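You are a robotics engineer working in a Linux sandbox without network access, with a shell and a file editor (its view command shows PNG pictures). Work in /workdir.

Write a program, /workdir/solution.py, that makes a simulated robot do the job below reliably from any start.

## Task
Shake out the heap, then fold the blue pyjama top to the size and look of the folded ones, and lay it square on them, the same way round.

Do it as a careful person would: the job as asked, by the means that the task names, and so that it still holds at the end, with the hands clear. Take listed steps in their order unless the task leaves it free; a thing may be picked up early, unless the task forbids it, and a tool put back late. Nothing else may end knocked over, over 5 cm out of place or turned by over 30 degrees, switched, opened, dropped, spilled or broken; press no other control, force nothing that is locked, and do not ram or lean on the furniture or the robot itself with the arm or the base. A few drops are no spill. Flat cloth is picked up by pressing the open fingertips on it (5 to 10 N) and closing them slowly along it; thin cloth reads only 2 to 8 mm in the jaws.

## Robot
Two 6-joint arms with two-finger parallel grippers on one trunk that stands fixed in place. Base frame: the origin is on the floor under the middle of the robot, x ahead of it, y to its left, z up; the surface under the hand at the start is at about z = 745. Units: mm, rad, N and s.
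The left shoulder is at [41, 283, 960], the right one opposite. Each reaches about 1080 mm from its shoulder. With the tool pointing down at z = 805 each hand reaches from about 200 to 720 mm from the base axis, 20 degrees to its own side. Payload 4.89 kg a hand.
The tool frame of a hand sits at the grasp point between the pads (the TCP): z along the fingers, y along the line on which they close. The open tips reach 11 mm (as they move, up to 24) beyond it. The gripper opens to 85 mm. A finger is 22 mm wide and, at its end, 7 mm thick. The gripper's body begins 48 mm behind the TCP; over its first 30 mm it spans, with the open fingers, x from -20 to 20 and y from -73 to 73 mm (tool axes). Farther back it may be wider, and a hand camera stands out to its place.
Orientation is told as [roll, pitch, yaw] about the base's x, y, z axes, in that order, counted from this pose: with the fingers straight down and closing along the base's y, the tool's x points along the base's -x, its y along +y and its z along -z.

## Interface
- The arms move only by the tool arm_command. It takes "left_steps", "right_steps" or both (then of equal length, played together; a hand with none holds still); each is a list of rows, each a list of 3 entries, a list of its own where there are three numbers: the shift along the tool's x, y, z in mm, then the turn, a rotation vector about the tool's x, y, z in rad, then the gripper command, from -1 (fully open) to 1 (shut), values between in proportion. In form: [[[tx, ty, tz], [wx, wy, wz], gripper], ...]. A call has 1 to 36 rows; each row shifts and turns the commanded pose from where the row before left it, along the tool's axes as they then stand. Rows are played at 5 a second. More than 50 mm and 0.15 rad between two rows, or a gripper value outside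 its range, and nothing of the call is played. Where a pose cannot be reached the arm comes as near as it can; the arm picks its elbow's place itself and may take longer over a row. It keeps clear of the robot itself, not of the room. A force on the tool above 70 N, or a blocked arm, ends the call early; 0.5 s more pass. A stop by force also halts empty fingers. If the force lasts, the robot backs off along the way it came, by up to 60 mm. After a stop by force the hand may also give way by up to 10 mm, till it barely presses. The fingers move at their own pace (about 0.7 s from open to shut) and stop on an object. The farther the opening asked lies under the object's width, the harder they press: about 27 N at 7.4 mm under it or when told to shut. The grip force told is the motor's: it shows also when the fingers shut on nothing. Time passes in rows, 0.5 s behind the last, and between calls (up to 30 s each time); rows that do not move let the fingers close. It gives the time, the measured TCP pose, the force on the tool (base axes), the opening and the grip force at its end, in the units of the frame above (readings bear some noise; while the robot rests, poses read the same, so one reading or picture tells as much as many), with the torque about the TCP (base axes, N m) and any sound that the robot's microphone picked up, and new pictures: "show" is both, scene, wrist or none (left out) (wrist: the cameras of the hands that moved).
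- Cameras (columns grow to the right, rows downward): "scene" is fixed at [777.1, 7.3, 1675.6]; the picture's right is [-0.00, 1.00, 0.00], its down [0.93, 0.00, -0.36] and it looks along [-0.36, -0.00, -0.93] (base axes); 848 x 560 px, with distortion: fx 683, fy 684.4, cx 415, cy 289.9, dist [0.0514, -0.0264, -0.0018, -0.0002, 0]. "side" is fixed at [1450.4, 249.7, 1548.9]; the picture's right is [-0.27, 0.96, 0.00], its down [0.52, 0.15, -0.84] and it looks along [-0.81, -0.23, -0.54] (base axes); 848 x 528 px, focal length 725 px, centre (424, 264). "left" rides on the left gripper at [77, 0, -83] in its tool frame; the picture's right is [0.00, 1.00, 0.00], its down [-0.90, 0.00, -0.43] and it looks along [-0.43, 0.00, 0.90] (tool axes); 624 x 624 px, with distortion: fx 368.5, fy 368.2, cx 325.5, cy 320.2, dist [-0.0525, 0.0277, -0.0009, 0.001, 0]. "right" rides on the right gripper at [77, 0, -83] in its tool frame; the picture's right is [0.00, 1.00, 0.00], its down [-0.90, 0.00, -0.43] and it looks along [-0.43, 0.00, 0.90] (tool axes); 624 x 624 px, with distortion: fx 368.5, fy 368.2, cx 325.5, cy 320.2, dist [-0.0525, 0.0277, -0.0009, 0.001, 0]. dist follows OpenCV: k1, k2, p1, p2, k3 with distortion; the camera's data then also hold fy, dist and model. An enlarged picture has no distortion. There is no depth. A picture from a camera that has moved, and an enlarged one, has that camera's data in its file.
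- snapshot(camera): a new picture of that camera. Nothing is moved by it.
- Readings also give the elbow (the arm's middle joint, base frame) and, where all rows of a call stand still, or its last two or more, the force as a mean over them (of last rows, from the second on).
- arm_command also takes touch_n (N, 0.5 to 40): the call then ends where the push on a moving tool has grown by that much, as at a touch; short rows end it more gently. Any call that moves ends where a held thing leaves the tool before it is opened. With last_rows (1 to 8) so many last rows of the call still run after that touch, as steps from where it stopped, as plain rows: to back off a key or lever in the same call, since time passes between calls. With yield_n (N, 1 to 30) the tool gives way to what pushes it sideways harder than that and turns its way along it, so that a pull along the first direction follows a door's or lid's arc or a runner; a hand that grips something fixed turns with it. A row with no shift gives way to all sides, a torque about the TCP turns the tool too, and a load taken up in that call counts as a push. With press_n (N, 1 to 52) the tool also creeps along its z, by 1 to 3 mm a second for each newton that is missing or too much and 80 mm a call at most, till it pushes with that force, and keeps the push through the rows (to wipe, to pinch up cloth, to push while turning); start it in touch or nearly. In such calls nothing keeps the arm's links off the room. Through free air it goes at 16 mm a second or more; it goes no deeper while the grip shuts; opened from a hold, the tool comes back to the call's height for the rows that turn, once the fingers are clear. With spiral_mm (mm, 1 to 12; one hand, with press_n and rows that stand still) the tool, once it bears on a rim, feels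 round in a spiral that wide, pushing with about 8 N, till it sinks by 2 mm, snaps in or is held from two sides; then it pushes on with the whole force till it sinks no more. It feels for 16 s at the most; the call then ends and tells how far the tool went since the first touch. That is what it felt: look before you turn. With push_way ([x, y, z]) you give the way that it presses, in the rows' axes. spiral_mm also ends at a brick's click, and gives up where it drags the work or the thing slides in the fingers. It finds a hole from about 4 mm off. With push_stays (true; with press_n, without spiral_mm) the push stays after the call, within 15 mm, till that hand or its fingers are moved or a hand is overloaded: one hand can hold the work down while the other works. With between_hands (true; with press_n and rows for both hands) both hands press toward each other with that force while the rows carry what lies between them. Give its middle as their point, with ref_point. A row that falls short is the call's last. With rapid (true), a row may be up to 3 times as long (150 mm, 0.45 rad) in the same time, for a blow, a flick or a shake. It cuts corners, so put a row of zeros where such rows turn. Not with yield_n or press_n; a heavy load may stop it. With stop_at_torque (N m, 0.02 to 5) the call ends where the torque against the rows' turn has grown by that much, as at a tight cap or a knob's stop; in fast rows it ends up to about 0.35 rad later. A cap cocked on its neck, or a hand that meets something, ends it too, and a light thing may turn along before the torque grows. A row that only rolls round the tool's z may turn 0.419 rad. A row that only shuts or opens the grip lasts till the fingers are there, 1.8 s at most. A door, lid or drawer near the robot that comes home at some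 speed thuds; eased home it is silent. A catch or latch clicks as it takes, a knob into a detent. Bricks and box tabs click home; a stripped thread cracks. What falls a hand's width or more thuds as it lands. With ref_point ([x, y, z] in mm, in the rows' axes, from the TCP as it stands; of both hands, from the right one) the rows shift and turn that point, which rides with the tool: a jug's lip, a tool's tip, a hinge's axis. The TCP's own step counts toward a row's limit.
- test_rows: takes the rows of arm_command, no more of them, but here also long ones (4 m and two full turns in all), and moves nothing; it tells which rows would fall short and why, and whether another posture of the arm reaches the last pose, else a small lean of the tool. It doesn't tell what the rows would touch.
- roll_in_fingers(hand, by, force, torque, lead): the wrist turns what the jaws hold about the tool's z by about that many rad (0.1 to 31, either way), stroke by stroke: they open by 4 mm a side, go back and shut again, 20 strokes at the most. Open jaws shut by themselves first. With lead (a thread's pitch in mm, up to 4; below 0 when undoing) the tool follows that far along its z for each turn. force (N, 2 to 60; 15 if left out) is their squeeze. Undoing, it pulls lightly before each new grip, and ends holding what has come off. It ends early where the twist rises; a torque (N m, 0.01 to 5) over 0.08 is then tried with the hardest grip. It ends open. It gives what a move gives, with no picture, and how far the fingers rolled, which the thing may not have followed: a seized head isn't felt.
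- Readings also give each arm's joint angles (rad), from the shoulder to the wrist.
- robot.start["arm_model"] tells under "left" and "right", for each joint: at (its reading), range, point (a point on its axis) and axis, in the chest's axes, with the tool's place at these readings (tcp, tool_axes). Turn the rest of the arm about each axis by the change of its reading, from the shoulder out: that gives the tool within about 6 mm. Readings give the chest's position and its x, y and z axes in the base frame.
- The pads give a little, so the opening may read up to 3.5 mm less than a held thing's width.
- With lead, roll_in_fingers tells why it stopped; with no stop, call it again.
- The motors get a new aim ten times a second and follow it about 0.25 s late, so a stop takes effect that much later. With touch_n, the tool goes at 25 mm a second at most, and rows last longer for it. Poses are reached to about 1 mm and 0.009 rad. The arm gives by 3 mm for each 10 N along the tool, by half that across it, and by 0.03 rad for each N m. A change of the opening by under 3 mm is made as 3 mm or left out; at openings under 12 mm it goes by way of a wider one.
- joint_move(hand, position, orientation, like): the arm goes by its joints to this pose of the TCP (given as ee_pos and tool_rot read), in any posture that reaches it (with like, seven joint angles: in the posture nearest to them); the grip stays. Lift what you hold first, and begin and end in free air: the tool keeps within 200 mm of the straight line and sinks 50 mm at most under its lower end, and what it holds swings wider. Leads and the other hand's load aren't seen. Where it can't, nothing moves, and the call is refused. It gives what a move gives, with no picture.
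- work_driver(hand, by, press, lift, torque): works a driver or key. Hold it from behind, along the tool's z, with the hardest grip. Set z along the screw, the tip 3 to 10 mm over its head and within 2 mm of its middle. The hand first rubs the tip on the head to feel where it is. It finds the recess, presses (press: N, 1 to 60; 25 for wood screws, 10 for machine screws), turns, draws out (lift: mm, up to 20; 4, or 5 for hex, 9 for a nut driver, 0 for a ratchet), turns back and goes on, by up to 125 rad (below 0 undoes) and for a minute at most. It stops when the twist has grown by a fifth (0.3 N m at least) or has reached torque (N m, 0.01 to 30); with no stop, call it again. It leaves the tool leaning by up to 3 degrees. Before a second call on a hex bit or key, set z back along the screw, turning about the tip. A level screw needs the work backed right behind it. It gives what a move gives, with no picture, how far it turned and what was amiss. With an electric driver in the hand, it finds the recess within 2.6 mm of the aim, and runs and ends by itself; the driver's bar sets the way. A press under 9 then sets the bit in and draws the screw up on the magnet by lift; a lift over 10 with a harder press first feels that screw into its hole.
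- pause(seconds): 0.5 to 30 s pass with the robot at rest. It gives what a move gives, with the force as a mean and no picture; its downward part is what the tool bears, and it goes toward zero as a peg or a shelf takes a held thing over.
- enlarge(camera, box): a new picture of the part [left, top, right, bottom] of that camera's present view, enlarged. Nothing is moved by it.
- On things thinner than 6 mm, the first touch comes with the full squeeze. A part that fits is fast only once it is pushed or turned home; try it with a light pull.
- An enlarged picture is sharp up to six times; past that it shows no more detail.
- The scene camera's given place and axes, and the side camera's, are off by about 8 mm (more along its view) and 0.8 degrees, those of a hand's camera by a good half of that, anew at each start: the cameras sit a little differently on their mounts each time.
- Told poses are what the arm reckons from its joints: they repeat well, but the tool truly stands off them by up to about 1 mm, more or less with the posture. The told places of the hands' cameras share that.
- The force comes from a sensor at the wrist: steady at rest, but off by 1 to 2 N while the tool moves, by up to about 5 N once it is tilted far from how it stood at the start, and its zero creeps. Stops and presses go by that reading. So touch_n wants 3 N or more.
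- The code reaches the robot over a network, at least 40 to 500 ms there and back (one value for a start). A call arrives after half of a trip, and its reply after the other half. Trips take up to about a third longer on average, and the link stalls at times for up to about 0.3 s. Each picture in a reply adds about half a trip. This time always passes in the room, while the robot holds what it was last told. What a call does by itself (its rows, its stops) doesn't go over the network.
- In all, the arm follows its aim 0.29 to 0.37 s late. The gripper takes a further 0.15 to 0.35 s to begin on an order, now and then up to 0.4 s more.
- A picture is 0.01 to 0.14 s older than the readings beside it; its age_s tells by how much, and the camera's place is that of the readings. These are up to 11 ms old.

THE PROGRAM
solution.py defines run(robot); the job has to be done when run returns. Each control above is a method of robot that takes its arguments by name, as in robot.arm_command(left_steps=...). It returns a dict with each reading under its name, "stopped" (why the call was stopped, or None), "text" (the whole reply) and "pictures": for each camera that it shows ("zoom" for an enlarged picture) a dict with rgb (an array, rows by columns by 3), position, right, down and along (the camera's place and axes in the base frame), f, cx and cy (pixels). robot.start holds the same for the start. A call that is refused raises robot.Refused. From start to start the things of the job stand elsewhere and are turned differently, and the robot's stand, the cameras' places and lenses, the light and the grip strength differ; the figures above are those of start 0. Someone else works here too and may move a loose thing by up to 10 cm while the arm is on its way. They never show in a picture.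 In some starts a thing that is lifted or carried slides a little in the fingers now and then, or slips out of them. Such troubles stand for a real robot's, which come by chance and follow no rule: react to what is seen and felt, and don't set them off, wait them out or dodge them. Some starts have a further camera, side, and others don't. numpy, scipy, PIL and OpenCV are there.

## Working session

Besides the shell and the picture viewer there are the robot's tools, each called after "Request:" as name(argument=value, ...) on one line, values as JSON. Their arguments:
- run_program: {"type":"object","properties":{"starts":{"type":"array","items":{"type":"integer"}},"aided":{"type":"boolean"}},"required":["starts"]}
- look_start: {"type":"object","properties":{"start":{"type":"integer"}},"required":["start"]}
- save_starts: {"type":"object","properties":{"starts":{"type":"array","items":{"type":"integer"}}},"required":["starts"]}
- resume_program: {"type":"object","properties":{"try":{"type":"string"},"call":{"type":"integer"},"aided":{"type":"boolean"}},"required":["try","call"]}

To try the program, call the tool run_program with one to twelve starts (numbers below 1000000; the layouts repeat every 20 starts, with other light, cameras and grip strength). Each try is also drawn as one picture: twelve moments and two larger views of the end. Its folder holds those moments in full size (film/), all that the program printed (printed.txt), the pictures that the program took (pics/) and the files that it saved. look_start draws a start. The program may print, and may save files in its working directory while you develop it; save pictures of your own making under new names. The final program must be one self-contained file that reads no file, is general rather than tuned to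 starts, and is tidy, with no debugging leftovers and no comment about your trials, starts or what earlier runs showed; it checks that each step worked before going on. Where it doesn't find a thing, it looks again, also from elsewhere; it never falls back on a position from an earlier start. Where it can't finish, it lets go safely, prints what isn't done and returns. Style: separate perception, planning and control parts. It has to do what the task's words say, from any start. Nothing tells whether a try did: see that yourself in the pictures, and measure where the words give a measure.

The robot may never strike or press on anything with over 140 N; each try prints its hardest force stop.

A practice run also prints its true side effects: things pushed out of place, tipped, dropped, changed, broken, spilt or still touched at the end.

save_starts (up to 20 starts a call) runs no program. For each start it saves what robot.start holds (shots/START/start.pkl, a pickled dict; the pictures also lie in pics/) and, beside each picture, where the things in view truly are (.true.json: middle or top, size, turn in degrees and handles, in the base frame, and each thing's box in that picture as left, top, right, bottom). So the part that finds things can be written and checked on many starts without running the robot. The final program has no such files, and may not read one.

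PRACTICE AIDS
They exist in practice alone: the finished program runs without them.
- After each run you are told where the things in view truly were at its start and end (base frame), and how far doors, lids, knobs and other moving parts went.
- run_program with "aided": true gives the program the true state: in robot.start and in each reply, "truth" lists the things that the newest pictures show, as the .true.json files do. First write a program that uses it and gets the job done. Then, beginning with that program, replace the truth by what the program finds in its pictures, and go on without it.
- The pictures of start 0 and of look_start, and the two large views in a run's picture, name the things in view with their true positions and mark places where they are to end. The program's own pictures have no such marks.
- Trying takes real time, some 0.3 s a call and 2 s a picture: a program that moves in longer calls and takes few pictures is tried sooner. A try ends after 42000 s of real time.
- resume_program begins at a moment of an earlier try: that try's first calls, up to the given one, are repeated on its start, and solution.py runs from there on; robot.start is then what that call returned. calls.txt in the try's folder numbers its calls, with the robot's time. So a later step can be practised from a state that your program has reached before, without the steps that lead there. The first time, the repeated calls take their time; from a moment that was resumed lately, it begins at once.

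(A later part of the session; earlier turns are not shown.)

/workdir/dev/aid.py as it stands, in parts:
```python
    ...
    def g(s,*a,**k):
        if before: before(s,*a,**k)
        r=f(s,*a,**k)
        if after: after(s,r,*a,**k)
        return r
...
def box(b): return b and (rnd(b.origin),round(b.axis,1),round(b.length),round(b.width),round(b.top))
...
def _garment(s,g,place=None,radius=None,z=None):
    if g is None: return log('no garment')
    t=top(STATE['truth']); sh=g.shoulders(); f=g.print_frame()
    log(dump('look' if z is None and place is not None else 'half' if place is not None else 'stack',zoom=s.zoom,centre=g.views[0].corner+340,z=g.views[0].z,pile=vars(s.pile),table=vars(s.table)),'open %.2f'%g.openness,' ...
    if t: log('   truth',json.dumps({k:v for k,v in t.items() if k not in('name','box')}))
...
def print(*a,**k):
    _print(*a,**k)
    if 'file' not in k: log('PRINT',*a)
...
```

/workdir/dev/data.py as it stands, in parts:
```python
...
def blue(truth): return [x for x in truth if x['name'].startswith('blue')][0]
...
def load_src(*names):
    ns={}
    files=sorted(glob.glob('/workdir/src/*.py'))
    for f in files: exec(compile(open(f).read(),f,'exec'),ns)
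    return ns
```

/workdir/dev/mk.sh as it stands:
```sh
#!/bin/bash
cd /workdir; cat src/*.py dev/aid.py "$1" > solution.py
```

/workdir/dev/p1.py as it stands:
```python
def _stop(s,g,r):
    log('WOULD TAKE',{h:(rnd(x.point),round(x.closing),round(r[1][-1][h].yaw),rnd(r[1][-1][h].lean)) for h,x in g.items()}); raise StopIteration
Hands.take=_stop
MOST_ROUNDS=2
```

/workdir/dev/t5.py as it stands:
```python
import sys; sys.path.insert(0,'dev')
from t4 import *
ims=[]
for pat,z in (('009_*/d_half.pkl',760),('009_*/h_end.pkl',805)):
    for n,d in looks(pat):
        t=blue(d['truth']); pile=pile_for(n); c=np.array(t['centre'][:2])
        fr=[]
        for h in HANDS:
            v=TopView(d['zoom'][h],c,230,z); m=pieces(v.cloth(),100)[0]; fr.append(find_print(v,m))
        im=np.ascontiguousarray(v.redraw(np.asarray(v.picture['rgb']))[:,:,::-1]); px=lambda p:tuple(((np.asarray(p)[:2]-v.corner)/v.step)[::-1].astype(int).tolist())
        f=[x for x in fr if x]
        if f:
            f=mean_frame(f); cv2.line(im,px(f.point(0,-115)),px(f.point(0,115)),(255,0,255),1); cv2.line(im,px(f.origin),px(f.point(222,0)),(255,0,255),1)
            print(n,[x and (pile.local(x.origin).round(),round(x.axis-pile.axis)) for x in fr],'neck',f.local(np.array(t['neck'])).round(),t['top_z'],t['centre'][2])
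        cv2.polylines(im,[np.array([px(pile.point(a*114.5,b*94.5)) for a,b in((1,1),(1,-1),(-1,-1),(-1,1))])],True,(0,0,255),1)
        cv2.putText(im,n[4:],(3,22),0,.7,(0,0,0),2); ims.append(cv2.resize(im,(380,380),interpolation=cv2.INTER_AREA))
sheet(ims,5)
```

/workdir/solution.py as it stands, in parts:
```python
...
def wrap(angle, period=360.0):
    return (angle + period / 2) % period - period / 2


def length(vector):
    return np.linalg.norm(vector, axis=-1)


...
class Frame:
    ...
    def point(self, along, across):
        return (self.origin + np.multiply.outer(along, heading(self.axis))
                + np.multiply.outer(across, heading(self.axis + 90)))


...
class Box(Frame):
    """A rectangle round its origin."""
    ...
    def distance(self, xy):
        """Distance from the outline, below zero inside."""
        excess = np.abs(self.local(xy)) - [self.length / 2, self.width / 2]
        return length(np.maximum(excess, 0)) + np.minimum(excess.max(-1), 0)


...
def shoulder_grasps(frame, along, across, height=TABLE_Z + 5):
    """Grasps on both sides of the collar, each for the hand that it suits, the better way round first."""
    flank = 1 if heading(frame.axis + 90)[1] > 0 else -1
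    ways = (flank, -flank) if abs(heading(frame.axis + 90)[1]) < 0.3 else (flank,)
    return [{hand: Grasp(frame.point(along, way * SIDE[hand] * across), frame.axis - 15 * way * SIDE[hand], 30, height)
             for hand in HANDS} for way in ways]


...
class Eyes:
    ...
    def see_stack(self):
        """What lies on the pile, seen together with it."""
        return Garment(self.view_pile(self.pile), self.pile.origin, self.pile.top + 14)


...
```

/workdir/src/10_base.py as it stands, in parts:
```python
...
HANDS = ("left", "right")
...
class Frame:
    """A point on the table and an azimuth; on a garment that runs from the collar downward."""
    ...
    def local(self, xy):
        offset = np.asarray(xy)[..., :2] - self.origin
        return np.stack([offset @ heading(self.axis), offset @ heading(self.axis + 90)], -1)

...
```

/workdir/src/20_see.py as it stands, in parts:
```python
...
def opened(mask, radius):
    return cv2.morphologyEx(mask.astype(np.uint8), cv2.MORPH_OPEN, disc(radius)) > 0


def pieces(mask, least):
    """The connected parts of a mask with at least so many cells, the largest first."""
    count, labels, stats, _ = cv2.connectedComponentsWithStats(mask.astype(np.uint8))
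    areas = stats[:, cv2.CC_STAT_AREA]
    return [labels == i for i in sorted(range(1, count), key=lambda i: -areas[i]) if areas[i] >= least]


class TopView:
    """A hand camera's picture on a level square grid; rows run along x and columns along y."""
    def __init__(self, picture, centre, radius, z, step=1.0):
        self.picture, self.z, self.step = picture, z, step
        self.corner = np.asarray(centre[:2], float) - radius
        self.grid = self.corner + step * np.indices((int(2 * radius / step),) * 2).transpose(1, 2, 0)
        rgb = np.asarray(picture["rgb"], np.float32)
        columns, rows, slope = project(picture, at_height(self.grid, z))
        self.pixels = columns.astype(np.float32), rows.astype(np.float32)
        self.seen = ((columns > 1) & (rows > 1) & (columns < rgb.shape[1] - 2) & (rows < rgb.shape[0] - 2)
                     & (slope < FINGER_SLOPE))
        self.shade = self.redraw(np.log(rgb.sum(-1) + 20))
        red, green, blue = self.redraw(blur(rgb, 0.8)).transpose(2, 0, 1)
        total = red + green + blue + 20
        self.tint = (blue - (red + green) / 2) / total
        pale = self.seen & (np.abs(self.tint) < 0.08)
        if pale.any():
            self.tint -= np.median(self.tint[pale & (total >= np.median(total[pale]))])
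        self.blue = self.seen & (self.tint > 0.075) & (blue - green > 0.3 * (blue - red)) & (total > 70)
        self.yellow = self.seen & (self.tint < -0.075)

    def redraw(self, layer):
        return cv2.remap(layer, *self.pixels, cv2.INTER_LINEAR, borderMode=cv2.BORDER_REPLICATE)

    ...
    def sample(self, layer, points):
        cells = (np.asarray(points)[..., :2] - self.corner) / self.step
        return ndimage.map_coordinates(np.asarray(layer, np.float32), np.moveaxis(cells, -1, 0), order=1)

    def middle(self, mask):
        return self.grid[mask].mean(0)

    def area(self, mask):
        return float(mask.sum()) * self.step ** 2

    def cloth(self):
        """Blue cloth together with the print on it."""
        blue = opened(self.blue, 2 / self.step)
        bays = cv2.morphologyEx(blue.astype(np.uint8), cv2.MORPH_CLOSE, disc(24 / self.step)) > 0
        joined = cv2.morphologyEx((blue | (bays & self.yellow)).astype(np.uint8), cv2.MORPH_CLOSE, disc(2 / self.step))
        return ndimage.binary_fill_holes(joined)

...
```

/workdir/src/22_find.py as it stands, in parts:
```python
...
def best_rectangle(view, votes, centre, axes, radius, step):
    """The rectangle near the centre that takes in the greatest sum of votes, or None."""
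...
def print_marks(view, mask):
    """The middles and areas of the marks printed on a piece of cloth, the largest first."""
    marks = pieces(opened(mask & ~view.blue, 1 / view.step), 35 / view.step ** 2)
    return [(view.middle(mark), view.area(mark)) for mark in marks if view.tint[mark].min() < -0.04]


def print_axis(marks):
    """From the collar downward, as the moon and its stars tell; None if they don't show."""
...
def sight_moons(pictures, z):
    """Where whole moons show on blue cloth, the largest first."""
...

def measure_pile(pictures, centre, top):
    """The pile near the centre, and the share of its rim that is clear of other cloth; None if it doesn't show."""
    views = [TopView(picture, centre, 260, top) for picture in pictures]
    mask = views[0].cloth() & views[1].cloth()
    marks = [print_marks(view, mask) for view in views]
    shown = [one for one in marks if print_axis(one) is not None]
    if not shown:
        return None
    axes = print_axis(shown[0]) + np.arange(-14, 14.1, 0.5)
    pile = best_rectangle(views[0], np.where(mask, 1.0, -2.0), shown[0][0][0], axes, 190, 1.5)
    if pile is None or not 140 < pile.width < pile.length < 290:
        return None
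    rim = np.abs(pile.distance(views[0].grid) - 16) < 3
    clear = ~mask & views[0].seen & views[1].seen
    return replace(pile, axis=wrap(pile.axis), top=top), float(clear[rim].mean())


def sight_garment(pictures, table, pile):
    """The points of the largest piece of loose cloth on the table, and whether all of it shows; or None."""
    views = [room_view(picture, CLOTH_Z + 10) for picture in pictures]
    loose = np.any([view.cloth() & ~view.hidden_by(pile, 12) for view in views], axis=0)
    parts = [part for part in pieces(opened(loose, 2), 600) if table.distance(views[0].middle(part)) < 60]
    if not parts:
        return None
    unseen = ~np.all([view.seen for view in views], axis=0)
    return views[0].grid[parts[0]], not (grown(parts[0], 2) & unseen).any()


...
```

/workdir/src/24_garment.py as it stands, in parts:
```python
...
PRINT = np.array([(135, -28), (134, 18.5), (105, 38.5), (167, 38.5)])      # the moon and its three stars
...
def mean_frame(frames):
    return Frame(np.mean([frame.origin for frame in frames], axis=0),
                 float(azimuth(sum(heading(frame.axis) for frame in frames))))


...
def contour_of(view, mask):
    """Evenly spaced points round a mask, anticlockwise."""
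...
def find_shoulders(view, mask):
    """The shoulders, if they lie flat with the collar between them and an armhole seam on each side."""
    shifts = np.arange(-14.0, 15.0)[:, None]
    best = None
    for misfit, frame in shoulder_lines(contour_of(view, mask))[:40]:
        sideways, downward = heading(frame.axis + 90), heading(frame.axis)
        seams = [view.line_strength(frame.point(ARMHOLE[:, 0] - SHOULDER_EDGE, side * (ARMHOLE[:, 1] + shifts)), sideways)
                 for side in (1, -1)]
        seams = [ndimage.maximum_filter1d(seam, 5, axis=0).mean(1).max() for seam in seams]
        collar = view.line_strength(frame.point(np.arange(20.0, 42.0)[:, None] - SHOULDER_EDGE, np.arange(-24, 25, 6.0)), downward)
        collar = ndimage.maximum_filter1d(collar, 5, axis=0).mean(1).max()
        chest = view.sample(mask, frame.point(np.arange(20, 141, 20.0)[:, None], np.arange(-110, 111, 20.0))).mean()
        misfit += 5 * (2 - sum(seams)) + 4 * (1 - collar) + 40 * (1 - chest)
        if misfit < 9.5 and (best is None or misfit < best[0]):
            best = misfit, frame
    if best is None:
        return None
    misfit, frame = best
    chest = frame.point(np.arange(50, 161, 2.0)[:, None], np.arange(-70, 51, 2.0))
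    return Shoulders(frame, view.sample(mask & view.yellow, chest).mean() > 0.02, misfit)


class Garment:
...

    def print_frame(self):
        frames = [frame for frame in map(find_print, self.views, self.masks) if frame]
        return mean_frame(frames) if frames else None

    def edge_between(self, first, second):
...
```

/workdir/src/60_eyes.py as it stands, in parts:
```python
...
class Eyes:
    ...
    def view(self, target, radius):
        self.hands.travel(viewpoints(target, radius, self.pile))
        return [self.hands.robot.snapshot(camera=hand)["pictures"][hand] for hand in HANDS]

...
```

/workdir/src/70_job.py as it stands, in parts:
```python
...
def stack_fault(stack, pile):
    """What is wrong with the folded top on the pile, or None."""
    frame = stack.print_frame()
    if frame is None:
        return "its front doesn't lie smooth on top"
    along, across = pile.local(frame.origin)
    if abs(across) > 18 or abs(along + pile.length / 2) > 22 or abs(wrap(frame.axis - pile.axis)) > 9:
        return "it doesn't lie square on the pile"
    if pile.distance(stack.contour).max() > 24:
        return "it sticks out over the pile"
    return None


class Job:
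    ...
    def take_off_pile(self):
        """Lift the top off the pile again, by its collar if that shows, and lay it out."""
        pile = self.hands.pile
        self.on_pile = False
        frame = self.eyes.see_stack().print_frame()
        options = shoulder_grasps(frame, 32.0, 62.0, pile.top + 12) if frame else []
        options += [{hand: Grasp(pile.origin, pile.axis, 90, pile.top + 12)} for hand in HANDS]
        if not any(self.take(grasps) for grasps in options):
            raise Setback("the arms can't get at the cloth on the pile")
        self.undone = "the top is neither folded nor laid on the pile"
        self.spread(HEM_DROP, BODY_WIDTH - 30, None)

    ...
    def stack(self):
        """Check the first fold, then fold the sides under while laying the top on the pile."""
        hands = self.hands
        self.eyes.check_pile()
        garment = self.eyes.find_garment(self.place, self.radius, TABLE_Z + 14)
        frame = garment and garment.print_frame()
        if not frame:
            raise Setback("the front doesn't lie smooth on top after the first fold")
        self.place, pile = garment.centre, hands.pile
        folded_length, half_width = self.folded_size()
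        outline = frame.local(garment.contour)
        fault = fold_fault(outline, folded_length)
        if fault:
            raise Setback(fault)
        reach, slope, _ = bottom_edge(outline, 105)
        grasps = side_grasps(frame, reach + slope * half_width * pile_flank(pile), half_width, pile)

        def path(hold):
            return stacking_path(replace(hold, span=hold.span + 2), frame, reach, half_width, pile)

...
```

```bash
cd /workdir; cat > /tmp/x.py <<'E'
import sys; sys.path.insert(0,'/workdir/dev')
import fake; from data import *; import cv2,json
globals().update(load_src())
ims=[]
for k in (0,1,2,3,4,5,10,11):
    s=pickle.load(open(f'/workdir/runs/003_start{k}/s1.pkl','rb')); pics=[s['pictures'][h] for h in HANDS]
    tr=json.load(open(f'/workdir/shots/{k}/pics/000_scene.true.json'))['things']; x=max([t for t in tr if 'yaw' in t],key=lambda t:t['centre'][2]); P=Frame(np.array(x['centre'][:2]),x['yaw']-90)
    m=sight_moons(pics,786.); v=TopView(pics[0],P.origin,200,786.); mk=print_marks(v,v.cloth())
    r=measure_pile(pics,m[0],786.)
    print(k,[P.local(a).round() for a in m],[(P.local(p).round().tolist(),a) for p,a in mk],print_axis(mk) and round(print_axis(mk)-P.axis),r and (P.local(r[0].origin).round(),round(r[0].axis-P.axis,1),r[0].length,r[0].width,r[1]))
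    ims.append(v.redraw(np.asarray(pics[0]['rgb']))[:,:,::-1])
cv2.imwrite('/tmp/m.png',np.vstack([np.hstack(ims[:4]),np.hstack(ims[4:])]))
E
python3 /tmp/x.py
```

```text
0 [array([ 36., -17.])] [] None None
1 [array([ 38., -22.])] [([38.0, -22.0], 3179.0), ([35.0, 26.0], 305.0)] None None
2 [array([ 37., -17.])] [([37.0, -17.0], 3167.0), ([33.0, 30.0], 308.0)] None None
3 [array([ 30., -13.])] [([30.0, -13.0], 3111.0), ([26.0, 34.0], 298.0)] None None
4 [array([ 36., -20.])] [([36.0, -20.0], 3207.0), ([33.0, 27.0], 326.0)] None None
5 [array([ 35., -27.])] [([35.0, -27.0], 3314.0), ([31.0, 21.0], 328.0)] None None
10 [array([ 35., -32.])] [([47.0, -24.0], 3056.0), ([44.0, 23.0], 306.0)] None None
11 [array([ 42., -23.])] [([39.0, -26.0], 3116.0), ([36.0, 21.0], 305.0)] None None
```

View /tmp/m.png

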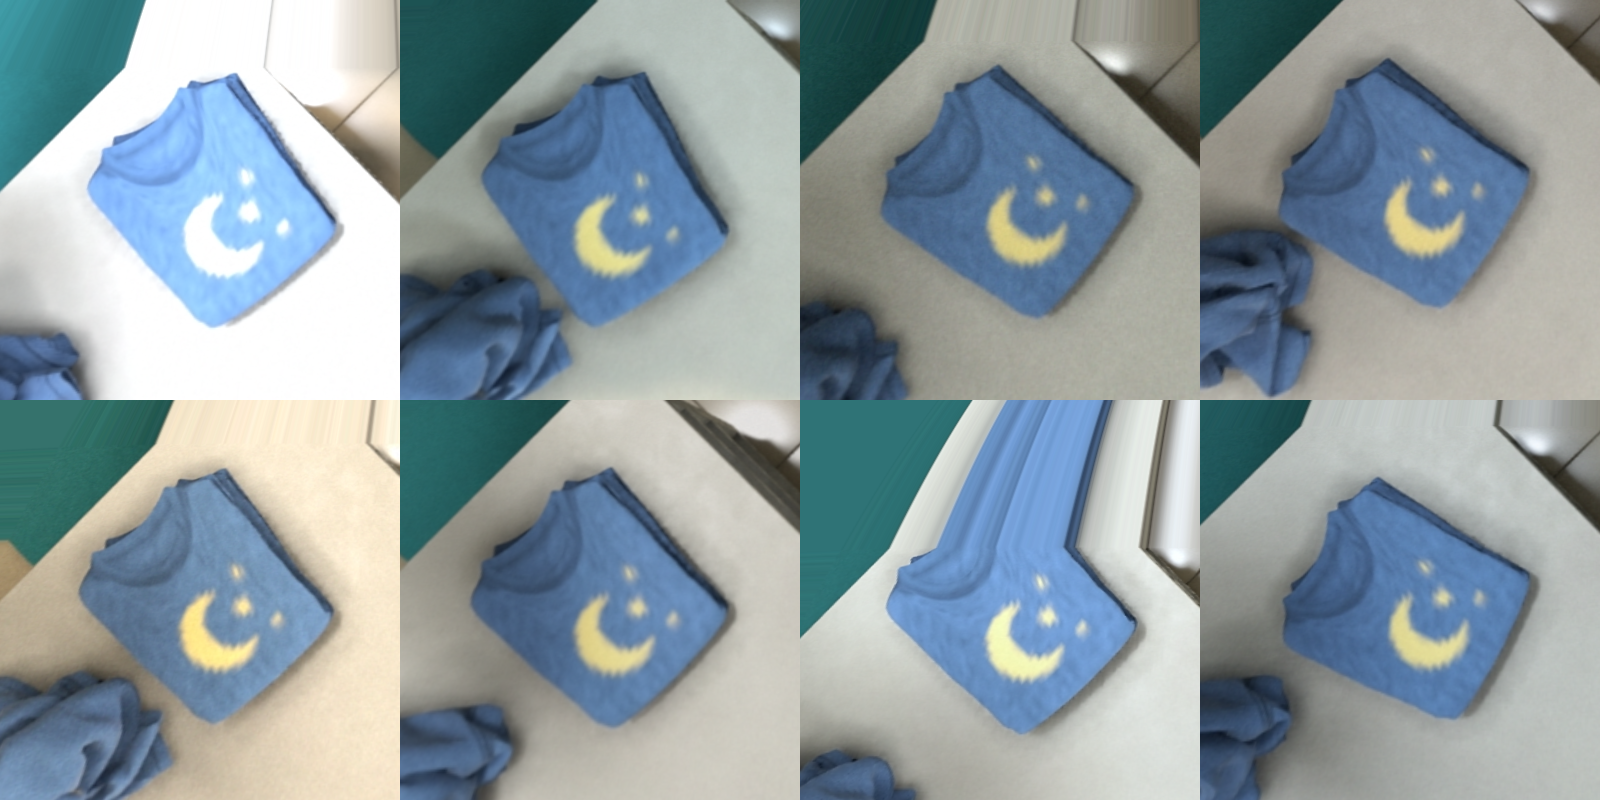

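```bash
cd /workdir; python3 - <<'E'
s=open('src/22_find.py').read()
s=s.replace('''    marks = pieces(opened(mask & ~view.blue, 1 / view.step), 35 / view.step ** 2)
    return [(view.middle(mark), view.area(mark)) for mark in marks if view.tint[mark].min() < -0.04]''','''    marks = pieces(opened(mask & view.light, 1 / view.step), 25 / view.step ** 2)
    return [(view.middle(mark), view.area(mark)) for mark in marks]''')
open('src/22_find.py','w').write(s)
s=open('src/24_garment.py').read()
s=s.replace("view.sample(mask & view.yellow, chest).mean() > 0.02","view.sample(mask & view.light, chest).mean() > 0.04")
open('src/24_garment.py','w').write(s)
s=open('src/20_see.py').read()
s=s.replace('''        self.yellow = self.seen & (self.tint < -0.075)
''','''        self.yellow = self.seen & (self.tint < -0.075)
        self.light = self.seen & ~self.blue & (self.shade > np.median(self.shade[self.blue]) if self.blue.any() else False)
''')
open('src/20_see.py','w').write(s)
E
python3 /tmp/x.py; python3 dev/t5.py
```

```text
0 [array([ 43., -15.])] [([43.0, -15.0], 3496.0), ([40.0, 31.0], 447.0), ([11.0, 50.0], 249.0), ([73.0, 47.0], 199.0)] 4 (array([6., 6.]), np.float64(0.4), 193.5, 169.5, 0.9471667674934463)
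1 [array([ 38., -22.])] [([38.0, -22.0], 3179.0), ([35.0, 26.0], 305.0), ([5.0, 45.0], 133.0), ([68.0, 42.0], 116.0)] 4 (array([ 1., -2.]), np.float64(-0.5), 202.5, 169.5, 1.0)
2 [array([ 37., -17.])] [([37.0, -17.0], 3167.0), ([33.0, 30.0], 308.0), ([4.0, 50.0], 140.0), ([67.0, 48.0], 118.0)] 4 (array([-6., -4.]), np.float64(1.2), 186.0, 157.5, 1.0)
3 [array([ 30., -13.])] [([30.0, -13.0], 3111.0), ([26.0, 34.0], 298.0), ([-3.0, 53.0], 132.0), ([60.0, 50.0], 113.0)] 4 (array([-7.,  3.]), np.float64(1.3), 195.0, 160.5, 0.9971252566735113)
4 [array([ 36., -20.])] [([36.0, -20.0], 3207.0), ([33.0, 27.0], 326.0), ([3.0, 46.0], 153.0), ([66.0, 44.0], 132.0)] 4 (array([ 3., -0.]), np.float64(1.3), 202.5, 166.5, 1.0)
5 [array([ 35., -27.])] [([35.0, -27.0], 3314.0), ([31.0, 21.0], 328.0), ([1.0, 40.0], 152.0), ([65.0, 38.0], 130.0)] 4 (array([ 2., -4.]), np.float64(-1.7), 205.5, 168.0, 1.0)
10 [array([ 35., -32.])] [([47.0, -24.0], 3055.0), ([44.0, 23.0], 306.0), ([15.0, 42.0], 144.0), ([77.0, 39.0], 124.0)] 4 (array([ 20., -12.]), np.float64(2.2), 165.0, 151.5, 0.6778736937755566)
11 [array([ 42., -23.])] [([39.0, -26.0], 3116.0), ([36.0, 21.0], 305.0), ([7.0, 41.0], 138.0), ([69.0, 38.0], 118.0)] 3 (array([ 8., -1.]), np.float64(0.3), 202.5, 171.0, 1.0)
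009_start0/d_half [(array([-114., -375.]), 8), (array([-122., -370.]), 5)] neck [28. -2.] 781.0 756.0
009_start10/d_half [(array([ 213., -171.]), 0), (array([ 206., -178.]), 0)] neck [12.  1.] 793.0 755.0
009_start2/d_half [(array([-199., -345.]), 0), (array([-209., -350.]), -1)] neck [16.  3.] 787.0 757.0
009_start7/d_half [(array([ -98., -338.]), 3), (array([ -99., -347.]), 4)] neck [37. -1.] 791.0 756.0
009_start8/d_half [(array([ 105., -118.]), -22), (array([ 104., -115.]), -25)] neck [27. -3.] 793.0 758.0
009_start0/h_end [(array([-117.,   12.]), 1), (array([-121.,   14.]), 1)] neck [15. -2.] 846.0 800.0
009_start10/h_end [(array([-120.,   -1.]), 0), (array([-121.,    3.]), -1)] neck [10.  8.] 831.0 802.0
009_start2/h_end [(array([-121.,   18.]), 0), (array([-128.,   10.]), 1)] neck [15. -2.] 830.0 797.0
009_start7/h_end [(array([-123.,   26.]), -2), (array([-118.,   25.]), -2)] neck [29.  0.] 835.0 804.0
009_start8/h_end [(array([-124.,   35.]), -1), (array([-123.,   31.]), 0)] neck [ 17. -15.] 836.0 799.0
```

```bash
cd /workdir; python3 - <<'E'
s=open('src/22_find.py').read()
a=s.index('def measure_pile'); b=s.index('def sight_garment')
s=s[:a]+'''def common_mask(views, masks, landmarks):
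    """What all masks share once they are shifted so that they agree about a landmark."""
    return np.all([view.sample(mask, view.grid + landmark - np.mean(landmarks, axis=0)) > 0.5
                   for view, mask, landmark in zip(views, masks, landmarks)], axis=0)


def out_to_edges(box, view, mask):
    """The box, with each side moved out to where the mask reaches beyond it."""
    reaches = []
    for turn, depth, breadth in ((0, box.length, box.width), (90, box.width, box.length)) * 2:
        side = Frame(box.origin, box.axis + turn + 180 * (len(reaches) // 2))
        steps = depth / 2 + np.arange(-12.0, 30.0)
        inside = view.sample(mask, side.point(steps[:, None], np.linspace(-0.45, 0.45, 41) * breadth)) > 0.5
        ends = steps[inside.argmin(0)][~inside.all(0)]
        reaches.append(np.percentile(ends, 90) if len(ends) else depth / 2)
    far, left, near, right = reaches
    return Box(box.point((far - near) / 2, (left - right) / 2), wrap(box.axis), far + near, left + right)


def measure_pile(pictures, centre, top):
    """The pile near the centre, and the share of its rim that is clear of other cloth; None if it doesn't show."""
    views = [TopView(picture, centre, 260, top) for picture in pictures]
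    masks = [view.cloth() for view in views]
    marks = [print_marks(view, mask) for view, mask in zip(views, masks)]
    axes = [axis for axis in map(print_axis, marks) if axis is not None]
    moons = [one[0][0] for one in marks if one]
    if not axes or len(moons) < 2 or length(moons[0] - moons[1]) > 35:
        return None
    mask = common_mask(views, masks, moons)
    core = best_rectangle(views[0], np.where(mask, 1.0, -2.0), moons[0], axes[0] + np.arange(-14, 14.1, 0.5), 190, 1.5)
    if core is None or not 130 < core.width < core.length < 290:
        return None
    pile = replace(out_to_edges(core, views[0], mask), top=top)
    clear = ~mask & views[0].seen & views[1].seen
    return pile, float(clear[np.abs(pile.distance(views[0].grid) - 14) < 3].mean())


'''+s[b:]
open('src/22_find.py','w').write(s)
s=open('src/24_garment.py').read()
s=s.replace('''    def print_frame(self):
        frames = [frame for frame in map(find_print, self.views, self.masks) if frame]
        return mean_frame(frames) if frames else None
''','''    def front(self):
        """The frame that the print gives, and the outline round it; None if the print doesn't show."""
        frames = list(map(find_print, self.views, self.masks))
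        shown = [i for i, frame in enumerate(frames) if frame]
        if not shown:
            return None
        mask = common_mask([self.views[i] for i in shown], [self.masks[i] for i in shown],
                           [frames[i].point(*PRINT[0]) for i in shown])
        return mean_frame([frames[i] for i in shown]), contour_of(self.views[0], mask)
''')
open('src/24_garment.py','w').write(s)
s=open('src/70_job.py').read()
s=s.replace('''    frame = stack.print_frame()
    if frame is None:
        return "its front doesn't lie smooth on top"
''','''    front = stack.front()
    if front is None:
        return "its front doesn't lie smooth on top"
    frame, outline = front
''').replace("pile.distance(stack.contour)","pile.distance(outline)")
s=s.replace('''        frame = self.eyes.see_stack().print_frame()
        options = shoulder_grasps(frame, 32.0, 62.0, pile.top + 12) if frame else []''','''        front = self.eyes.see_stack().front()
        options = shoulder_grasps(front[0], 32.0, 62.0, pile.top + 12) if front else []''')
s=s.replace('''        frame = garment and garment.print_frame()
        if not frame:''','''        front = garment and garment.front()
        if not front:''').replace('''        outline = frame.local(garment.contour)
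''','''        frame, outline = front[0], front[0].local(front[1])
''')
open('src/70_job.py','w').write(s)
s=open('dev/aid.py').read()
s=s.replace("f=g.print_frame()","f=g.front(); f=f and f[0]")
open('dev/aid.py','w').write(s)
E
python3 /tmp/x.py | sed 's/.*)\] //' ; rm -rf /tmp/f_start*; bash dev/mk.sh dev/p1.py;  python3 dev/fake.py /workdir/solution.py 0 16 && cut -c1-250 /tmp/f_start0/log.txt
```

```text
4 (array([3., 5.]), np.float64(-0.1), np.float64(214.5), np.float64(179.0), 0.9167619047619048)
4 (array([-1., -1.]), np.float64(-0.5), np.float64(215.5), np.float64(179.0), 1.0)
4 (array([-9., -1.]), np.float64(1.7), np.float64(211.0), np.float64(176.5), 1.0)
4 (array([-10.,   5.]), np.float64(1.8), np.float64(211.0), np.float64(183.5), 1.0)
4 (array([0., 1.]), np.float64(1.3), np.float64(214.5), np.float64(180.5), 0.9984819734345352)
4 (array([-0., -5.]), np.float64(-0.7), np.float64(214.5), np.float64(179.0), 1.0)
4 (array([10., -7.]), np.float64(2.7), np.float64(203.5), np.float64(171.5), 0.7096838337641679)
3 (array([ 4., -2.]), np.float64(-0.7), np.float64(213.0), np.float64(183.0), 1.0)
== end 0 20.1 8 cpu 2.9
== end 16 19.9 8 cpu 2.9
   t 2.2 0 7 l:[554, 110, 1335] F[0, 0, 0] w38.0 f30 r:[554, -110, 1335] F[0, 0, 0] w38.0 f30 
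   t 4.0 0 5 l:[721, 111, 1318] F[0, 0, 0] w38.0 f30 r:[721, -111, 1318] F[0, 0, 0] w38.0 f30 
   t 5.8 2 5 l:[632, 127, 1202] F[0, 0, 0] w38.0 f30 r:[632, -84, 1202] F[0, 0, 0] w38.0 f30 
   t 8.3 3 9 l:[530, 26, 897] F[0, 0, 0] w38.0 f30 r:[520, -380, 1167] F[0, 0, 0] w38.0 f30 
   t 14.5 3 27 touch_n l:[530, 26, 806] F[0, 0, 0] w38.0 f30 
   t 15.7 3 2 l:[530, 26, 897] F[0, 0, 0] w38.0 f30 
01_survey table ([979, -109], np.float64(45.0), 798, 1086, 745) pile ([530, 26], np.float64(40.9), 198, 171, 784) heap [732, -230]
   t 18.1 3 8 l:[596, 123, 1150] F[0, 0, 0] w38.0 f30 r:[596, -84, 1151] F[0, 0, 0] w38.0 f30 
02_pile ([529, 25], np.float64(41.4), 202, 171, 784)
   t 20.1 4 6 l:[731, -68, 1134] F[0, 0, 0] w38.0 f30 r:[731, -277, 1129] F[0, 0, 0] w38.0 f30 
03_look open 0.19 shoulders None print None
WOULD TAKE {'left': ([740, -131], 72, -18, [4, -1]), 'right': ([811, -241], -10, 80, [1, 4])}
stopped by plan
```

Request:
run_program(starts=[20,1,22,3,4,5,6,7,8,9,10,11], aided=true)

```text
start 20: the program ran to its end; ended at 27 s after 22 calls; force stops 1, the hardest at 70 N; side effects: none; picture: runs/010_start20/film.png
truly, at the start (base frame, mm): blue pyjama top middle [728.0, -218.0, 777.0], its own corners (two of the hem, then the upper outer ends) [[799.0, -268.0, 747.0], [731.0, -227.0, 746.0], [764.0, -114.0, 746.0], [716.0, -311.0, 746.0]], the middle of its top edge [684.0, -135.0, 747.0], 20% lying open; folded pyjama top middle [519.0, 32.0, 776.0], turned 129.0 degrees; folded pyjama top middle [511.0, 32.0, 755.0], turned 126.0 degrees
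truly, at the end (base frame, mm): blue pyjama top middle [728.0, -218.0, 777.0], its own corners (two of the hem, then the upper outer ends) [[799.0, -268.0, 747.0], [731.0, -227.0, 746.0], [764.0, -114.0, 746.0], [716.0, -311.0, 746.0]], the middle of its top edge [684.0, -135.0, 747.0], 20% lying open; folded pyjama top middle [521.0, 30.0, 776.0], turned 129.0 degrees

start 1: the program ran to its end; ended at 27 s after 22 calls; force stops 1, the hardest at 70 N; side effects: none; picture: runs/010_start1/film.png
truly, at the start (base frame, mm): blue pyjama top middle [743.0, -206.0, 777.0], its own corners (two of the hem, then the upper outer ends) [[672.0, -156.0, 747.0], [740.0, -198.0, 746.0], [707.0, -310.0, 746.0], [755.0, -114.0, 746.0]], the middle of its top edge [786.0, -289.0, 747.0], 21% lying open; folded pyjama top middle [581.0, -45.0, 776.0], turned 123.0 degrees; folded pyjama top middle [573.0, -43.0, 755.0], turned 120.0 degrees
truly, at the end (base frame, mm): blue pyjama top middle [743.0, -206.0, 777.0], its own corners (two of the hem, then the upper outer ends) [[672.0, -156.0, 747.0], [740.0, -198.0, 746.0], [707.0, -310.0, 746.0], [755.0, -114.0, 746.0]], the middle of its top edge [786.0, -289.0, 747.0], 21% lying open; folded pyjama top middle [582.0, -44.0, 776.0], turned 123.0 degrees; folded pyjama top middle [574.0, -43.0, 755.0], turned 120.0 degrees

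start 22: the program ran to its end; ended at 29 s after 22 calls; force stops 0; side effects: none; picture: runs/010_start22/film.png
truly, at the start (base frame, mm): blue pyjama top middle [743.0, -206.0, 777.0], its own corners (two of the hem, then the upper outer ends) [[672.0, -156.0, 747.0], [740.0, -198.0, 746.0], [707.0, -310.0, 746.0], [755.0, -113.0, 746.0]], the middle of its top edge [786.0, -289.0, 747.0], 21% lying open; folded pyjama top middle [544.0, 21.0, 776.0], turned 143.0 degrees
truly, at the end (base frame, mm): blue pyjama top middle [743.0, -206.0, 777.0], its own corners (two of the hem, then the upper outer ends) [[672.0, -156.0, 747.0], [740.0, -198.0, 746.0], [707.0, -310.0, 746.0], [755.0, -113.0, 746.0]], the middle of its top edge [786.0, -289.0, 747.0], 21% lying open; folded pyjama top middle [545.0, 21.0, 776.0], turned 143.0 degrees; folded pyjama top middle [537.0, 19.0, 755.0], turned 140.0 degrees

start 3: the program ran to its end; ended at 25 s after 22 calls; force stops 1, the hardest at 70 N; side effects: none; picture: runs/010_start3/film.png
truly, at the start (base frame, mm): blue pyjama top middle [727.0, -224.0, 777.0], its own corners (two of the hem, then the upper outer ends) [[690.0, -248.0, 746.0], [711.0, -199.0, 747.0], [799.0, -135.0, 746.0], [739.0, -289.0, 746.0]], the middle of its top edge [754.0, -201.0, 789.0], 20% lying open; folded pyjama top middle [594.0, -14.0, 776.0], turned 147.0 degrees; folded pyjama top middle [586.0, -16.0, 755.0], turned 144.0 degrees
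truly, at the end (base frame, mm): blue pyjama top middle [727.0, -224.0, 777.0], its own corners (two of the hem, then the upper outer ends) [[690.0, -248.0, 746.0], [711.0, -199.0, 747.0], [799.0, -135.0, 746.0], [739.0, -289.0, 746.0]], the middle of its top edge [754.0, -201.0, 789.0], 20% lying open; folded pyjama top middle [595.0, -14.0, 776.0], turned 147.0 degrees; folded pyjama top middle [588.0, -15.0, 755.0], turned 144.0 degrees

start 4: the program ran to its end; ended at 26 s after 22 calls; force stops 0; side effects: none; picture: runs/010_start4/film.png
truly, at the start (base frame, mm): blue pyjama top middle [707.0, -241.0, 777.0], its own corners (two of the hem, then the upper outer ends) [[636.0, -192.0, 747.0], [704.0, -233.0, 746.0], [672.0, -345.0, 746.0], [719.0, -149.0, 746.0]], the middle of its top edge [751.0, -325.0, 747.0], 21% lying open; folded pyjama top middle [544.0, -78.0, 776.0], turned 132.0 degrees; folded pyjama top middle [535.0, -78.0, 755.0], turned 129.0 degrees
truly, at the end (base frame, mm): blue pyjama top middle [707.0, -241.0, 777.0], its own corners (two of the hem, then the upper outer ends) [[636.0, -192.0, 747.0], [704.0, -233.0, 746.0], [672.0, -345.0, 746.0], [719.0, -149.0, 746.0]], the middle of its top edge [751.0, -325.0, 747.0], 21% lying open; folded pyjama top middle [544.0, -78.0, 776.0], turned 132.0 degrees; folded pyjama top middle [535.0, -78.0, 755.0], turned 129.0 degrees

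start 5: the program ran to its end; ended at 29 s after 22 calls; force stops 0; side effects: none; picture: runs/010_start5/film.png
truly, at the start (base frame, mm): blue pyjama top middle [779.0, -236.0, 777.0], its own corners (two of the hem, then the upper outer ends) [[816.0, -212.0, 746.0], [795.0, -260.0, 747.0], [707.0, -324.0, 746.0], [767.0, -170.0, 746.0]], the middle of its top edge [752.0, -259.0, 789.0], 19% lying open; folded pyjama top middle [597.0, -40.0, 776.0], turned 135.0 degrees; folded pyjama top middle [589.0, -40.0, 755.0], turned 132.0 degrees
truly, at the end (base frame, mm): blue pyjama top middle [779.0, -236.0, 777.0], its own corners (two of the hem, then the upper outer ends) [[816.0, -212.0, 746.0], [795.0, -260.0, 747.0], [707.0, -324.0, 746.0], [767.0, -170.0, 746.0]], the middle of its top edge [752.0, -259.0, 789.0], 19% lying open; folded pyjama top middle [597.0, -40.0, 776.0], turned 135.0 degrees; folded pyjama top middle [589.0, -40.0, 755.0], turned 132.0 degrees

start 6: the program ran to its end; ended at 25 s after 22 calls; force stops 0; side effects: none; picture: runs/010_start6/film.png
truly, at the start (base frame, mm): blue pyjama top middle [743.0, -206.0, 777.0], its own corners (two of the hem, then the upper outer ends) [[672.0, -156.0, 747.0], [740.0, -198.0, 746.0], [707.0, -310.0, 746.0], [755.0, -114.0, 746.0]], the middle of its top edge [786.0, -289.0, 747.0], 21% lying open; folded pyjama top middle [559.0, 8.0, 776.0], turned 125.0 degrees; folded pyjama top middle [550.0, 9.0, 755.0], turned 122.0 degrees
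truly, at the end (base frame, mm): blue pyjama top middle [743.0, -206.0, 777.0], its own corners (two of the hem, then the upper outer ends) [[672.0, -156.0, 747.0], [740.0, -198.0, 746.0], [707.0, -310.0, 746.0], [755.0, -114.0, 746.0]], the middle of its top edge [786.0, -289.0, 747.0], 21% lying open; folded pyjama top middle [559.0, 8.0, 776.0], turned 125.0 degrees; folded pyjama top middle [550.0, 9.0, 755.0], turned 122.0 degrees

start 7: the program ran to its end; ended at 24 s after 22 calls; force stops 1, the hardest at 70 N; side effects: none; picture: runs/010_start7/film.png
truly, at the start (base frame, mm): blue pyjama top middle [728.0, -218.0, 777.0], its own corners (two of the hem, then the upper outer ends) [[799.0, -268.0, 747.0], [731.0, -227.0, 746.0], [764.0, -114.0, 746.0], [716.0, -311.0, 746.0]], the middle of its top edge [684.0, -135.0, 747.0], 20% lying open; folded pyjama top middle [566.0, 38.0, 776.0], turned 147.0 degrees; folded pyjama top middle [558.0, 36.0, 755.0], turned 145.0 degrees
truly, at the end (base frame, mm): blue pyjama top middle [728.0, -218.0, 777.0], its own corners (two of the hem, then the upper outer ends) [[799.0, -268.0, 747.0], [731.0, -227.0, 746.0], [764.0, -114.0, 746.0], [716.0, -311.0, 746.0]], the middle of its top edge [684.0, -135.0, 747.0], 20% lying open; folded pyjama top middle [566.0, 38.0, 776.0], turned 147.0 degrees; folded pyjama top middle [558.0, 35.0, 755.0], turned 145.0 degrees

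start 8: the program ran to its end; ended at 25 s after 22 calls; force stops 1, the hardest at 70 N; side effects: none; picture: runs/010_start8/film.png
truly, at the start (base frame, mm): blue pyjama top middle [728.0, -289.0, 777.0], its own corners (two of the hem, then the upper outer ends) [[799.0, -338.0, 747.0], [731.0, -297.0, 746.0], [764.0, -185.0, 746.0], [716.0, -381.0, 746.0]], the middle of its top edge [684.0, -205.0, 747.0], 20% lying open; folded pyjama top middle [565.0, -16.0, 776.0], turned 142.0 degrees; folded pyjama top middle [557.0, -18.0, 755.0], turned 139.0 degrees
truly, at the end (base frame, mm): blue pyjama top middle [728.0, -289.0, 777.0], its own corners (two of the hem, then the upper outer ends) [[799.0, -338.0, 747.0], [731.0, -297.0, 746.0], [764.0, -185.0, 746.0], [716.0, -381.0, 746.0]], the middle of its top edge [684.0, -205.0, 747.0], 20% lying open; folded pyjama top middle [566.0, -15.0, 776.0], turned 142.0 degrees; folded pyjama top middle [558.0, -17.0, 755.0], turned 139.0 degrees

start 9: the program ran to its end; ended at 23 s after 22 calls; force stops 0; side effects: none; picture: runs/010_start9/film.png
truly, at the start (base frame, mm): blue pyjama top middle [727.0, -224.0, 777.0], its own corners (two of the hem, then the upper outer ends) [[690.0, -247.0, 746.0], [711.0, -199.0, 747.0], [799.0, -135.0, 746.0], [739.0, -289.0, 746.0]], the middle of its top edge [754.0, -201.0, 789.0], 20% lying open; folded pyjama top middle [505.0, 20.0, 776.0], turned 134.0 degrees; folded pyjama top middle [497.0, 20.0, 755.0], turned 131.0 degrees
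truly, at the end (base frame, mm): blue pyjama top middle [727.0, -224.0, 777.0], its own corners (two of the hem, then the upper outer ends) [[690.0, -247.0, 746.0], [711.0, -199.0, 747.0], [799.0, -135.0, 746.0], [739.0, -289.0, 746.0]], the middle of its top edge [754.0, -201.0, 789.0], 20% lying open; folded pyjama top middle [506.0, 20.0, 776.0], turned 134.0 degrees

start 10: the program ran to its end; ended at 25 s after 22 calls; force stops 1, the hardest at 70 N; side effects: none; picture: runs/010_start10/film.png
truly, at the start (base frame, mm): blue pyjama top middle [672.0, -277.0, 777.0], its own corners (two of the hem, then the upper outer ends) [[601.0, -227.0, 747.0], [669.0, -268.0, 746.0], [636.0, -380.0, 746.0], [684.0, -184.0, 746.0]], the middle of its top edge [716.0, -360.0, 747.0], 21% lying open; folded pyjama top middle [438.0, -58.0, 776.0], turned 134.0 degrees; folded pyjama top middle [430.0, -59.0, 755.0], turned 131.0 degrees
truly, at the end (base frame, mm): blue pyjama top middle [672.0, -277.0, 777.0], its own corners (two of the hem, then the upper outer ends) [[601.0, -227.0, 747.0], [669.0, -268.0, 746.0], [636.0, -380.0, 746.0], [684.0, -184.0, 746.0]], the middle of its top edge [716.0, -360.0, 747.0], 21% lying open

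start 11: the program ran to its end; ended at 23 s after 22 calls; force stops 0; side effects: none; picture: runs/010_start11/film.png
truly, at the start (base frame, mm): blue pyjama top middle [708.0, -236.0, 777.0], its own corners (two of the hem, then the upper outer ends) [[745.0, -212.0, 746.0], [724.0, -260.0, 747.0], [637.0, -324.0, 746.0], [696.0, -170.0, 746.0]], the middle of its top edge [681.0, -259.0, 789.0], 19% lying open; folded pyjama top middle [559.0, -13.0, 776.0], turned 153.0 degrees; folded pyjama top middle [551.0, -16.0, 755.0], turned 150.0 degrees
truly, at the end (base frame, mm): blue pyjama top middle [708.0, -236.0, 777.0], its own corners (two of the hem, then the upper outer ends) [[745.0, -212.0, 746.0], [724.0, -260.0, 747.0], [637.0, -324.0, 746.0], [696.0, -170.0, 746.0]], the middle of its top edge [681.0, -259.0, 789.0], 19% lying open; folded pyjama top middle [559.0, -13.0, 776.0], turned 153.0 degrees; folded pyjama top middle [551.0, -16.0, 755.0], turned 150.0 degrees
```

```bash
cd /workdir; cut -c1-330 runs/010_start20/log.txt | sed 's/np.float64//g' | grep -v truth; for k in 1 22 3 4 5 6 7 8 9 10 11; do echo "-- $k"; grep -E "touch_n|survey|_pile|WOULD|PRINT" runs/010_start$k/log.txt | sed 's/np.float64//g' | cut -c1-170; done; cat runs/010_start20/calls.txt | cut -c1-200
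```

```text
   t 2.5 9 8 l:[554, 109, 1334] F[-0.6, 0.7, 0.1] w37.6 f0.1 r:[554, -110, 1335] F[0.5, 1.1, -0.8] w38.1 f0.0 
   t 4.8 21 5 l:[722, 112, 1318] F[-0.3, 0.4, 0.0] w37.6 f0.0 r:[723, -111, 1319] F[0.3, 0.1, -0.6] w38.1 f0.2 
   t 8.4 39 5 l:[622, 134, 1202] F[-0.4, 0.8, -0.4] w37.6 f0.1 r:[622, -76, 1202] F[0.1, 1.1, -1.0] w38.1 f0.1 
   t 12.1 57 9 l:[515, 34, 897] F[0.1, -0.3, 0.3] w37.6 f0.1 r:[520, -380, 1166] F[0.7, 0.5, -0.3] w38.1 f0.0 
   t 17.8 78 27 touch_n l:[515, 34, 797] F[-0.3, 0.0, 3.6] w40.0 f1.1 stopped in row 25 (left hand): the force on the tool passed its limit at 70 N (the reading
   t 19.2 86 3 l:[516, 34, 895] F[-0.4, -0.1, -0.3] w38.4 f0.1 
01_survey table ([972, -98], (45.0), 804, 1110, 745) pile ([516, 34], (40.0), 217, 179, 775) heap [727, -217]
   t 21.9 95 8 l:[583, 128, 1151] F[-1.4, 0.3, -0.6] w38.4 f0.1 r:[582, -78, 1151] F[0.2, 0.5, -1.1] w38.1 f0.1 
02_pile ([518, 33], (39.1), 220, 184, 775)
   t 25.6 119 7 l:[759, -60, 1133] F[-1.1, 1.2, -0.2] w38.4 f0.1 r:[760, -266, 1127] F[0.4, 0.9, -0.5] w38.1 f0.1 
03_look open 0.18 shoulders None print None
WOULD TAKE {'left': ([676, -138], 143, -127, [0, 0]), 'right': ([710, -314], -109, -4, [0, 0])}
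stopped by plan
-- 1
   t 17.7 74 27 touch_n r:[583, -44, 802] F[0.2, 0.7, 2.8] w38.4 f1.1 stopped in row 23 (right hand): the force on the tool passed its limit at 70 N (the readin
01_survey table ([975, -105], (45.0), 798, 1098, 745) pile ([583, -46], (32.1), 214, 177, 780) heap [743, -213]
02_pile ([581, -45], (33.6), 214, 178, 780)
WOULD TAKE {'left': ([752, -110], 73, -17, [4, -1]), 'right': ([811, -212], -6, 84, [1, 12])}
-- 22
   t 18.9 79 27 touch_n l:[546, 17, 800] F[-4.2, 0.6, 15.2] w38.9 f1.8 stopped in row 24 (left hand): the force on the tool changed by as much as was asked; the 
01_survey table ([975, -109], (45.0), 792, 1092, 745) pile ([547, 17], (53.0), 214, 178, 778) heap [744, -216]
02_pile ([546, 18], (53.4), 218, 180, 778)
WOULD TAKE {'left': ([755, -115], 72, -18, [0, 0]), 'right': ([717, -315], -122, -17, [0, 0])}
-- 3
   t 16.9 74 27 touch_n r:[591, -18, 801] F[-0.4, 0.4, 9.1] w38.9 f3.0 stopped in row 23 (right hand): the force on the tool passed its limit at 70 N (the readin
01_survey table ([1074, -1], (45.0), 1098, 1104, 745) pile ([590, -19], (57.9), 213, 178, 779) heap [724, -229]
02_pile ([591, -18], (58.2), 216, 180, 779)
WOULD TAKE {'left': ([677, -143], 107, 2, [0, 0]), 'right': ([671, -278], -138, 132, [-8, 9])}
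-- 4
   t 17.4 75 27 touch_n r:[545, -77, 808] F[0.1, 0.0, 0.1] w38.4 f0.2 stopped in row 21 (right hand): the force on the tool changed by as much as was asked; the
01_survey table ([1059, -16], (45.0), 1140, 1104, 745) pile ([546, -77], (43.4), 212, 178, 786) heap [710, -246]
02_pile ([545, -76], (43.8), 212, 178, 786)
WOULD TAKE {'left': ([716, -145], 73, -17, [0, 0]), 'right': ([752, -323], -40, 50, [0, 0])}
-- 5
   t 18.1 74 27 touch_n r:[602, -42, 808] F[-0.1, 0.6, 0.9] w38.0 f0.1 stopped in row 21 (right hand): the force on the tool changed by as much as was asked; the
01_survey table ([994, -124], (45.0), 798, 1044, 745) pile ([602, -42], (45.0), 212, 174, 787) heap [783, -250]
02_pile ([602, -42], (44.4), 212, 174, 787)
WOULD TAKE {'left': ([737, -163], 139, -116, [0, 0]), 'right': ([722, -317], -158, 112, [0, 0])}
-- 6
   t 16.5 65 27 touch_n l:[555, 6, 808] F[-0.1, -0.1, 0.0] w37.9 f0.8 stopped in row 21 (left hand): the force on the tool changed by as much as was asked; the 
01_survey table ([968, -107], (45.0), 786, 1104, 745) pile ([555, 7], (35.0), 214, 178, 786) heap [736, -211]
02_pile ([555, 7], (35.3), 213, 178, 786)
WOULD TAKE {'left': ([746, -115], 73, -17, [8, -2]), 'right': ([811, -220], -8, 82, [1, 8])}
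-- 7
   t 16.4 69 26 touch_n l:[569, 44, 798] F[-1.4, -0.4, 5.7] w39.3 f0.1 stopped in row 24 (left hand): the force on the tool passed its limit at 70 N (the reading
01_survey table ([975, -96], (45.0), 798, 1110, 745) pile ([568, 44], (58.1), 216, 180, 776) heap [733, -211]
02_pile ([566, 46], (59.2), 221, 184, 776)
WOULD TAKE {'left': ([682, -133], 146, -124, [0, 0]), 'right': ([716, -310], -111, -6, [0, 0])}
-- 8
   t 16.9 68 27 touch_n r:[564, -16, 803] F[0.9, 0.3, 4.3] w38.4 f1.3 stopped in row 23 (right hand): the force on the tool passed its limit at 70 N (the readin
01_survey table ([953, -156], (45.0), 792, 1056, 745) pile ([564, -18], (51.7), 212, 178, 781) heap [726, -287]
02_pile ([565, -17], (52.4), 215, 180, 781)
WOULD TAKE {'left': ([679, -212], 145, -125, [0, 0]), 'right': ([715, -387], -108, -3, [0, 0])}
-- 9
   t 15.2 61 26 touch_n l:[503, 22, 808] F[0.0, 0.0, -0.5] w38.4 f0.1 stopped in row 21 (left hand): the force on the tool changed by as much as was asked; the 
01_survey table ([975, -100], (45.0), 804, 1104, 745) pile ([504, 22], (45.2), 216, 180, 786) heap [727, -224]
02_pile ([504, 22], (44.9), 216, 180, 786)
WOULD TAKE {'left': ([667, -140], 123, -147, [-7, -4]), 'right': ([670, -270], -140, 130, [-5, 6])}
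-- 10
   t 16.9 75 26 touch_n r:[445, -60, 796] F[-0.7, -0.3, 2.3] w38.5 f1.7 stopped in row 24 (right hand): the force on the tool passed its limit at 70 N (the readin
01_survey table ([911, -173], (45.0), 792, 1092, 745) pile ([446, -60], (44.1), 208, 174, 774) heap [677, -279]
02_pile ([445, -59], (45.2), 213, 179, 774)
WOULD TAKE {'left': ([685, -185], 73, -17, [0, 0]), 'right': ([721, -359], -34, 56, [0, 0])}
-- 11
   t 15.4 59 26 touch_n r:[564, -10, 808] F[0.7, 0.1, -0.1] w37.9 f0.0 stopped in row 20 (right hand): the force on the tool changed by as much as was asked; the
01_survey table ([945, -134], (45.0), 810, 1098, 745) pile ([564, -10], (62.6), 212, 178, 786) heap [712, -245]
02_pile ([564, -11], (62.8), 212, 180, 786)
WOULD TAKE {'left': ([666, -163], 140, -130, [0, 0]), 'right': ([648, -320], -153, 117, [0, 0])}
1 2.5 s arm_command
2 2.6 s snapshot
3 2.9 s snapshot
4 4.8 s arm_command
5 5.0 s snapshot
6 5.2 s snapshot
7 8.4 s arm_command
8 8.5 s snapshot
9 8.8 s snapshot
10 12.1 s arm_command
11 17.8 s arm_command
12 19.2 s arm_command
13 21.9 s arm_command
14 22.1 s snapshot
15 22.4 s snapshot
16 22.6 s enlarge
17 22.9 s enlarge
18 25.6 s arm_command
19 25.8 s snapshot
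20 26.1 s snapshot
21 26.4 s enlarge
22 26.7 s enlarge
```

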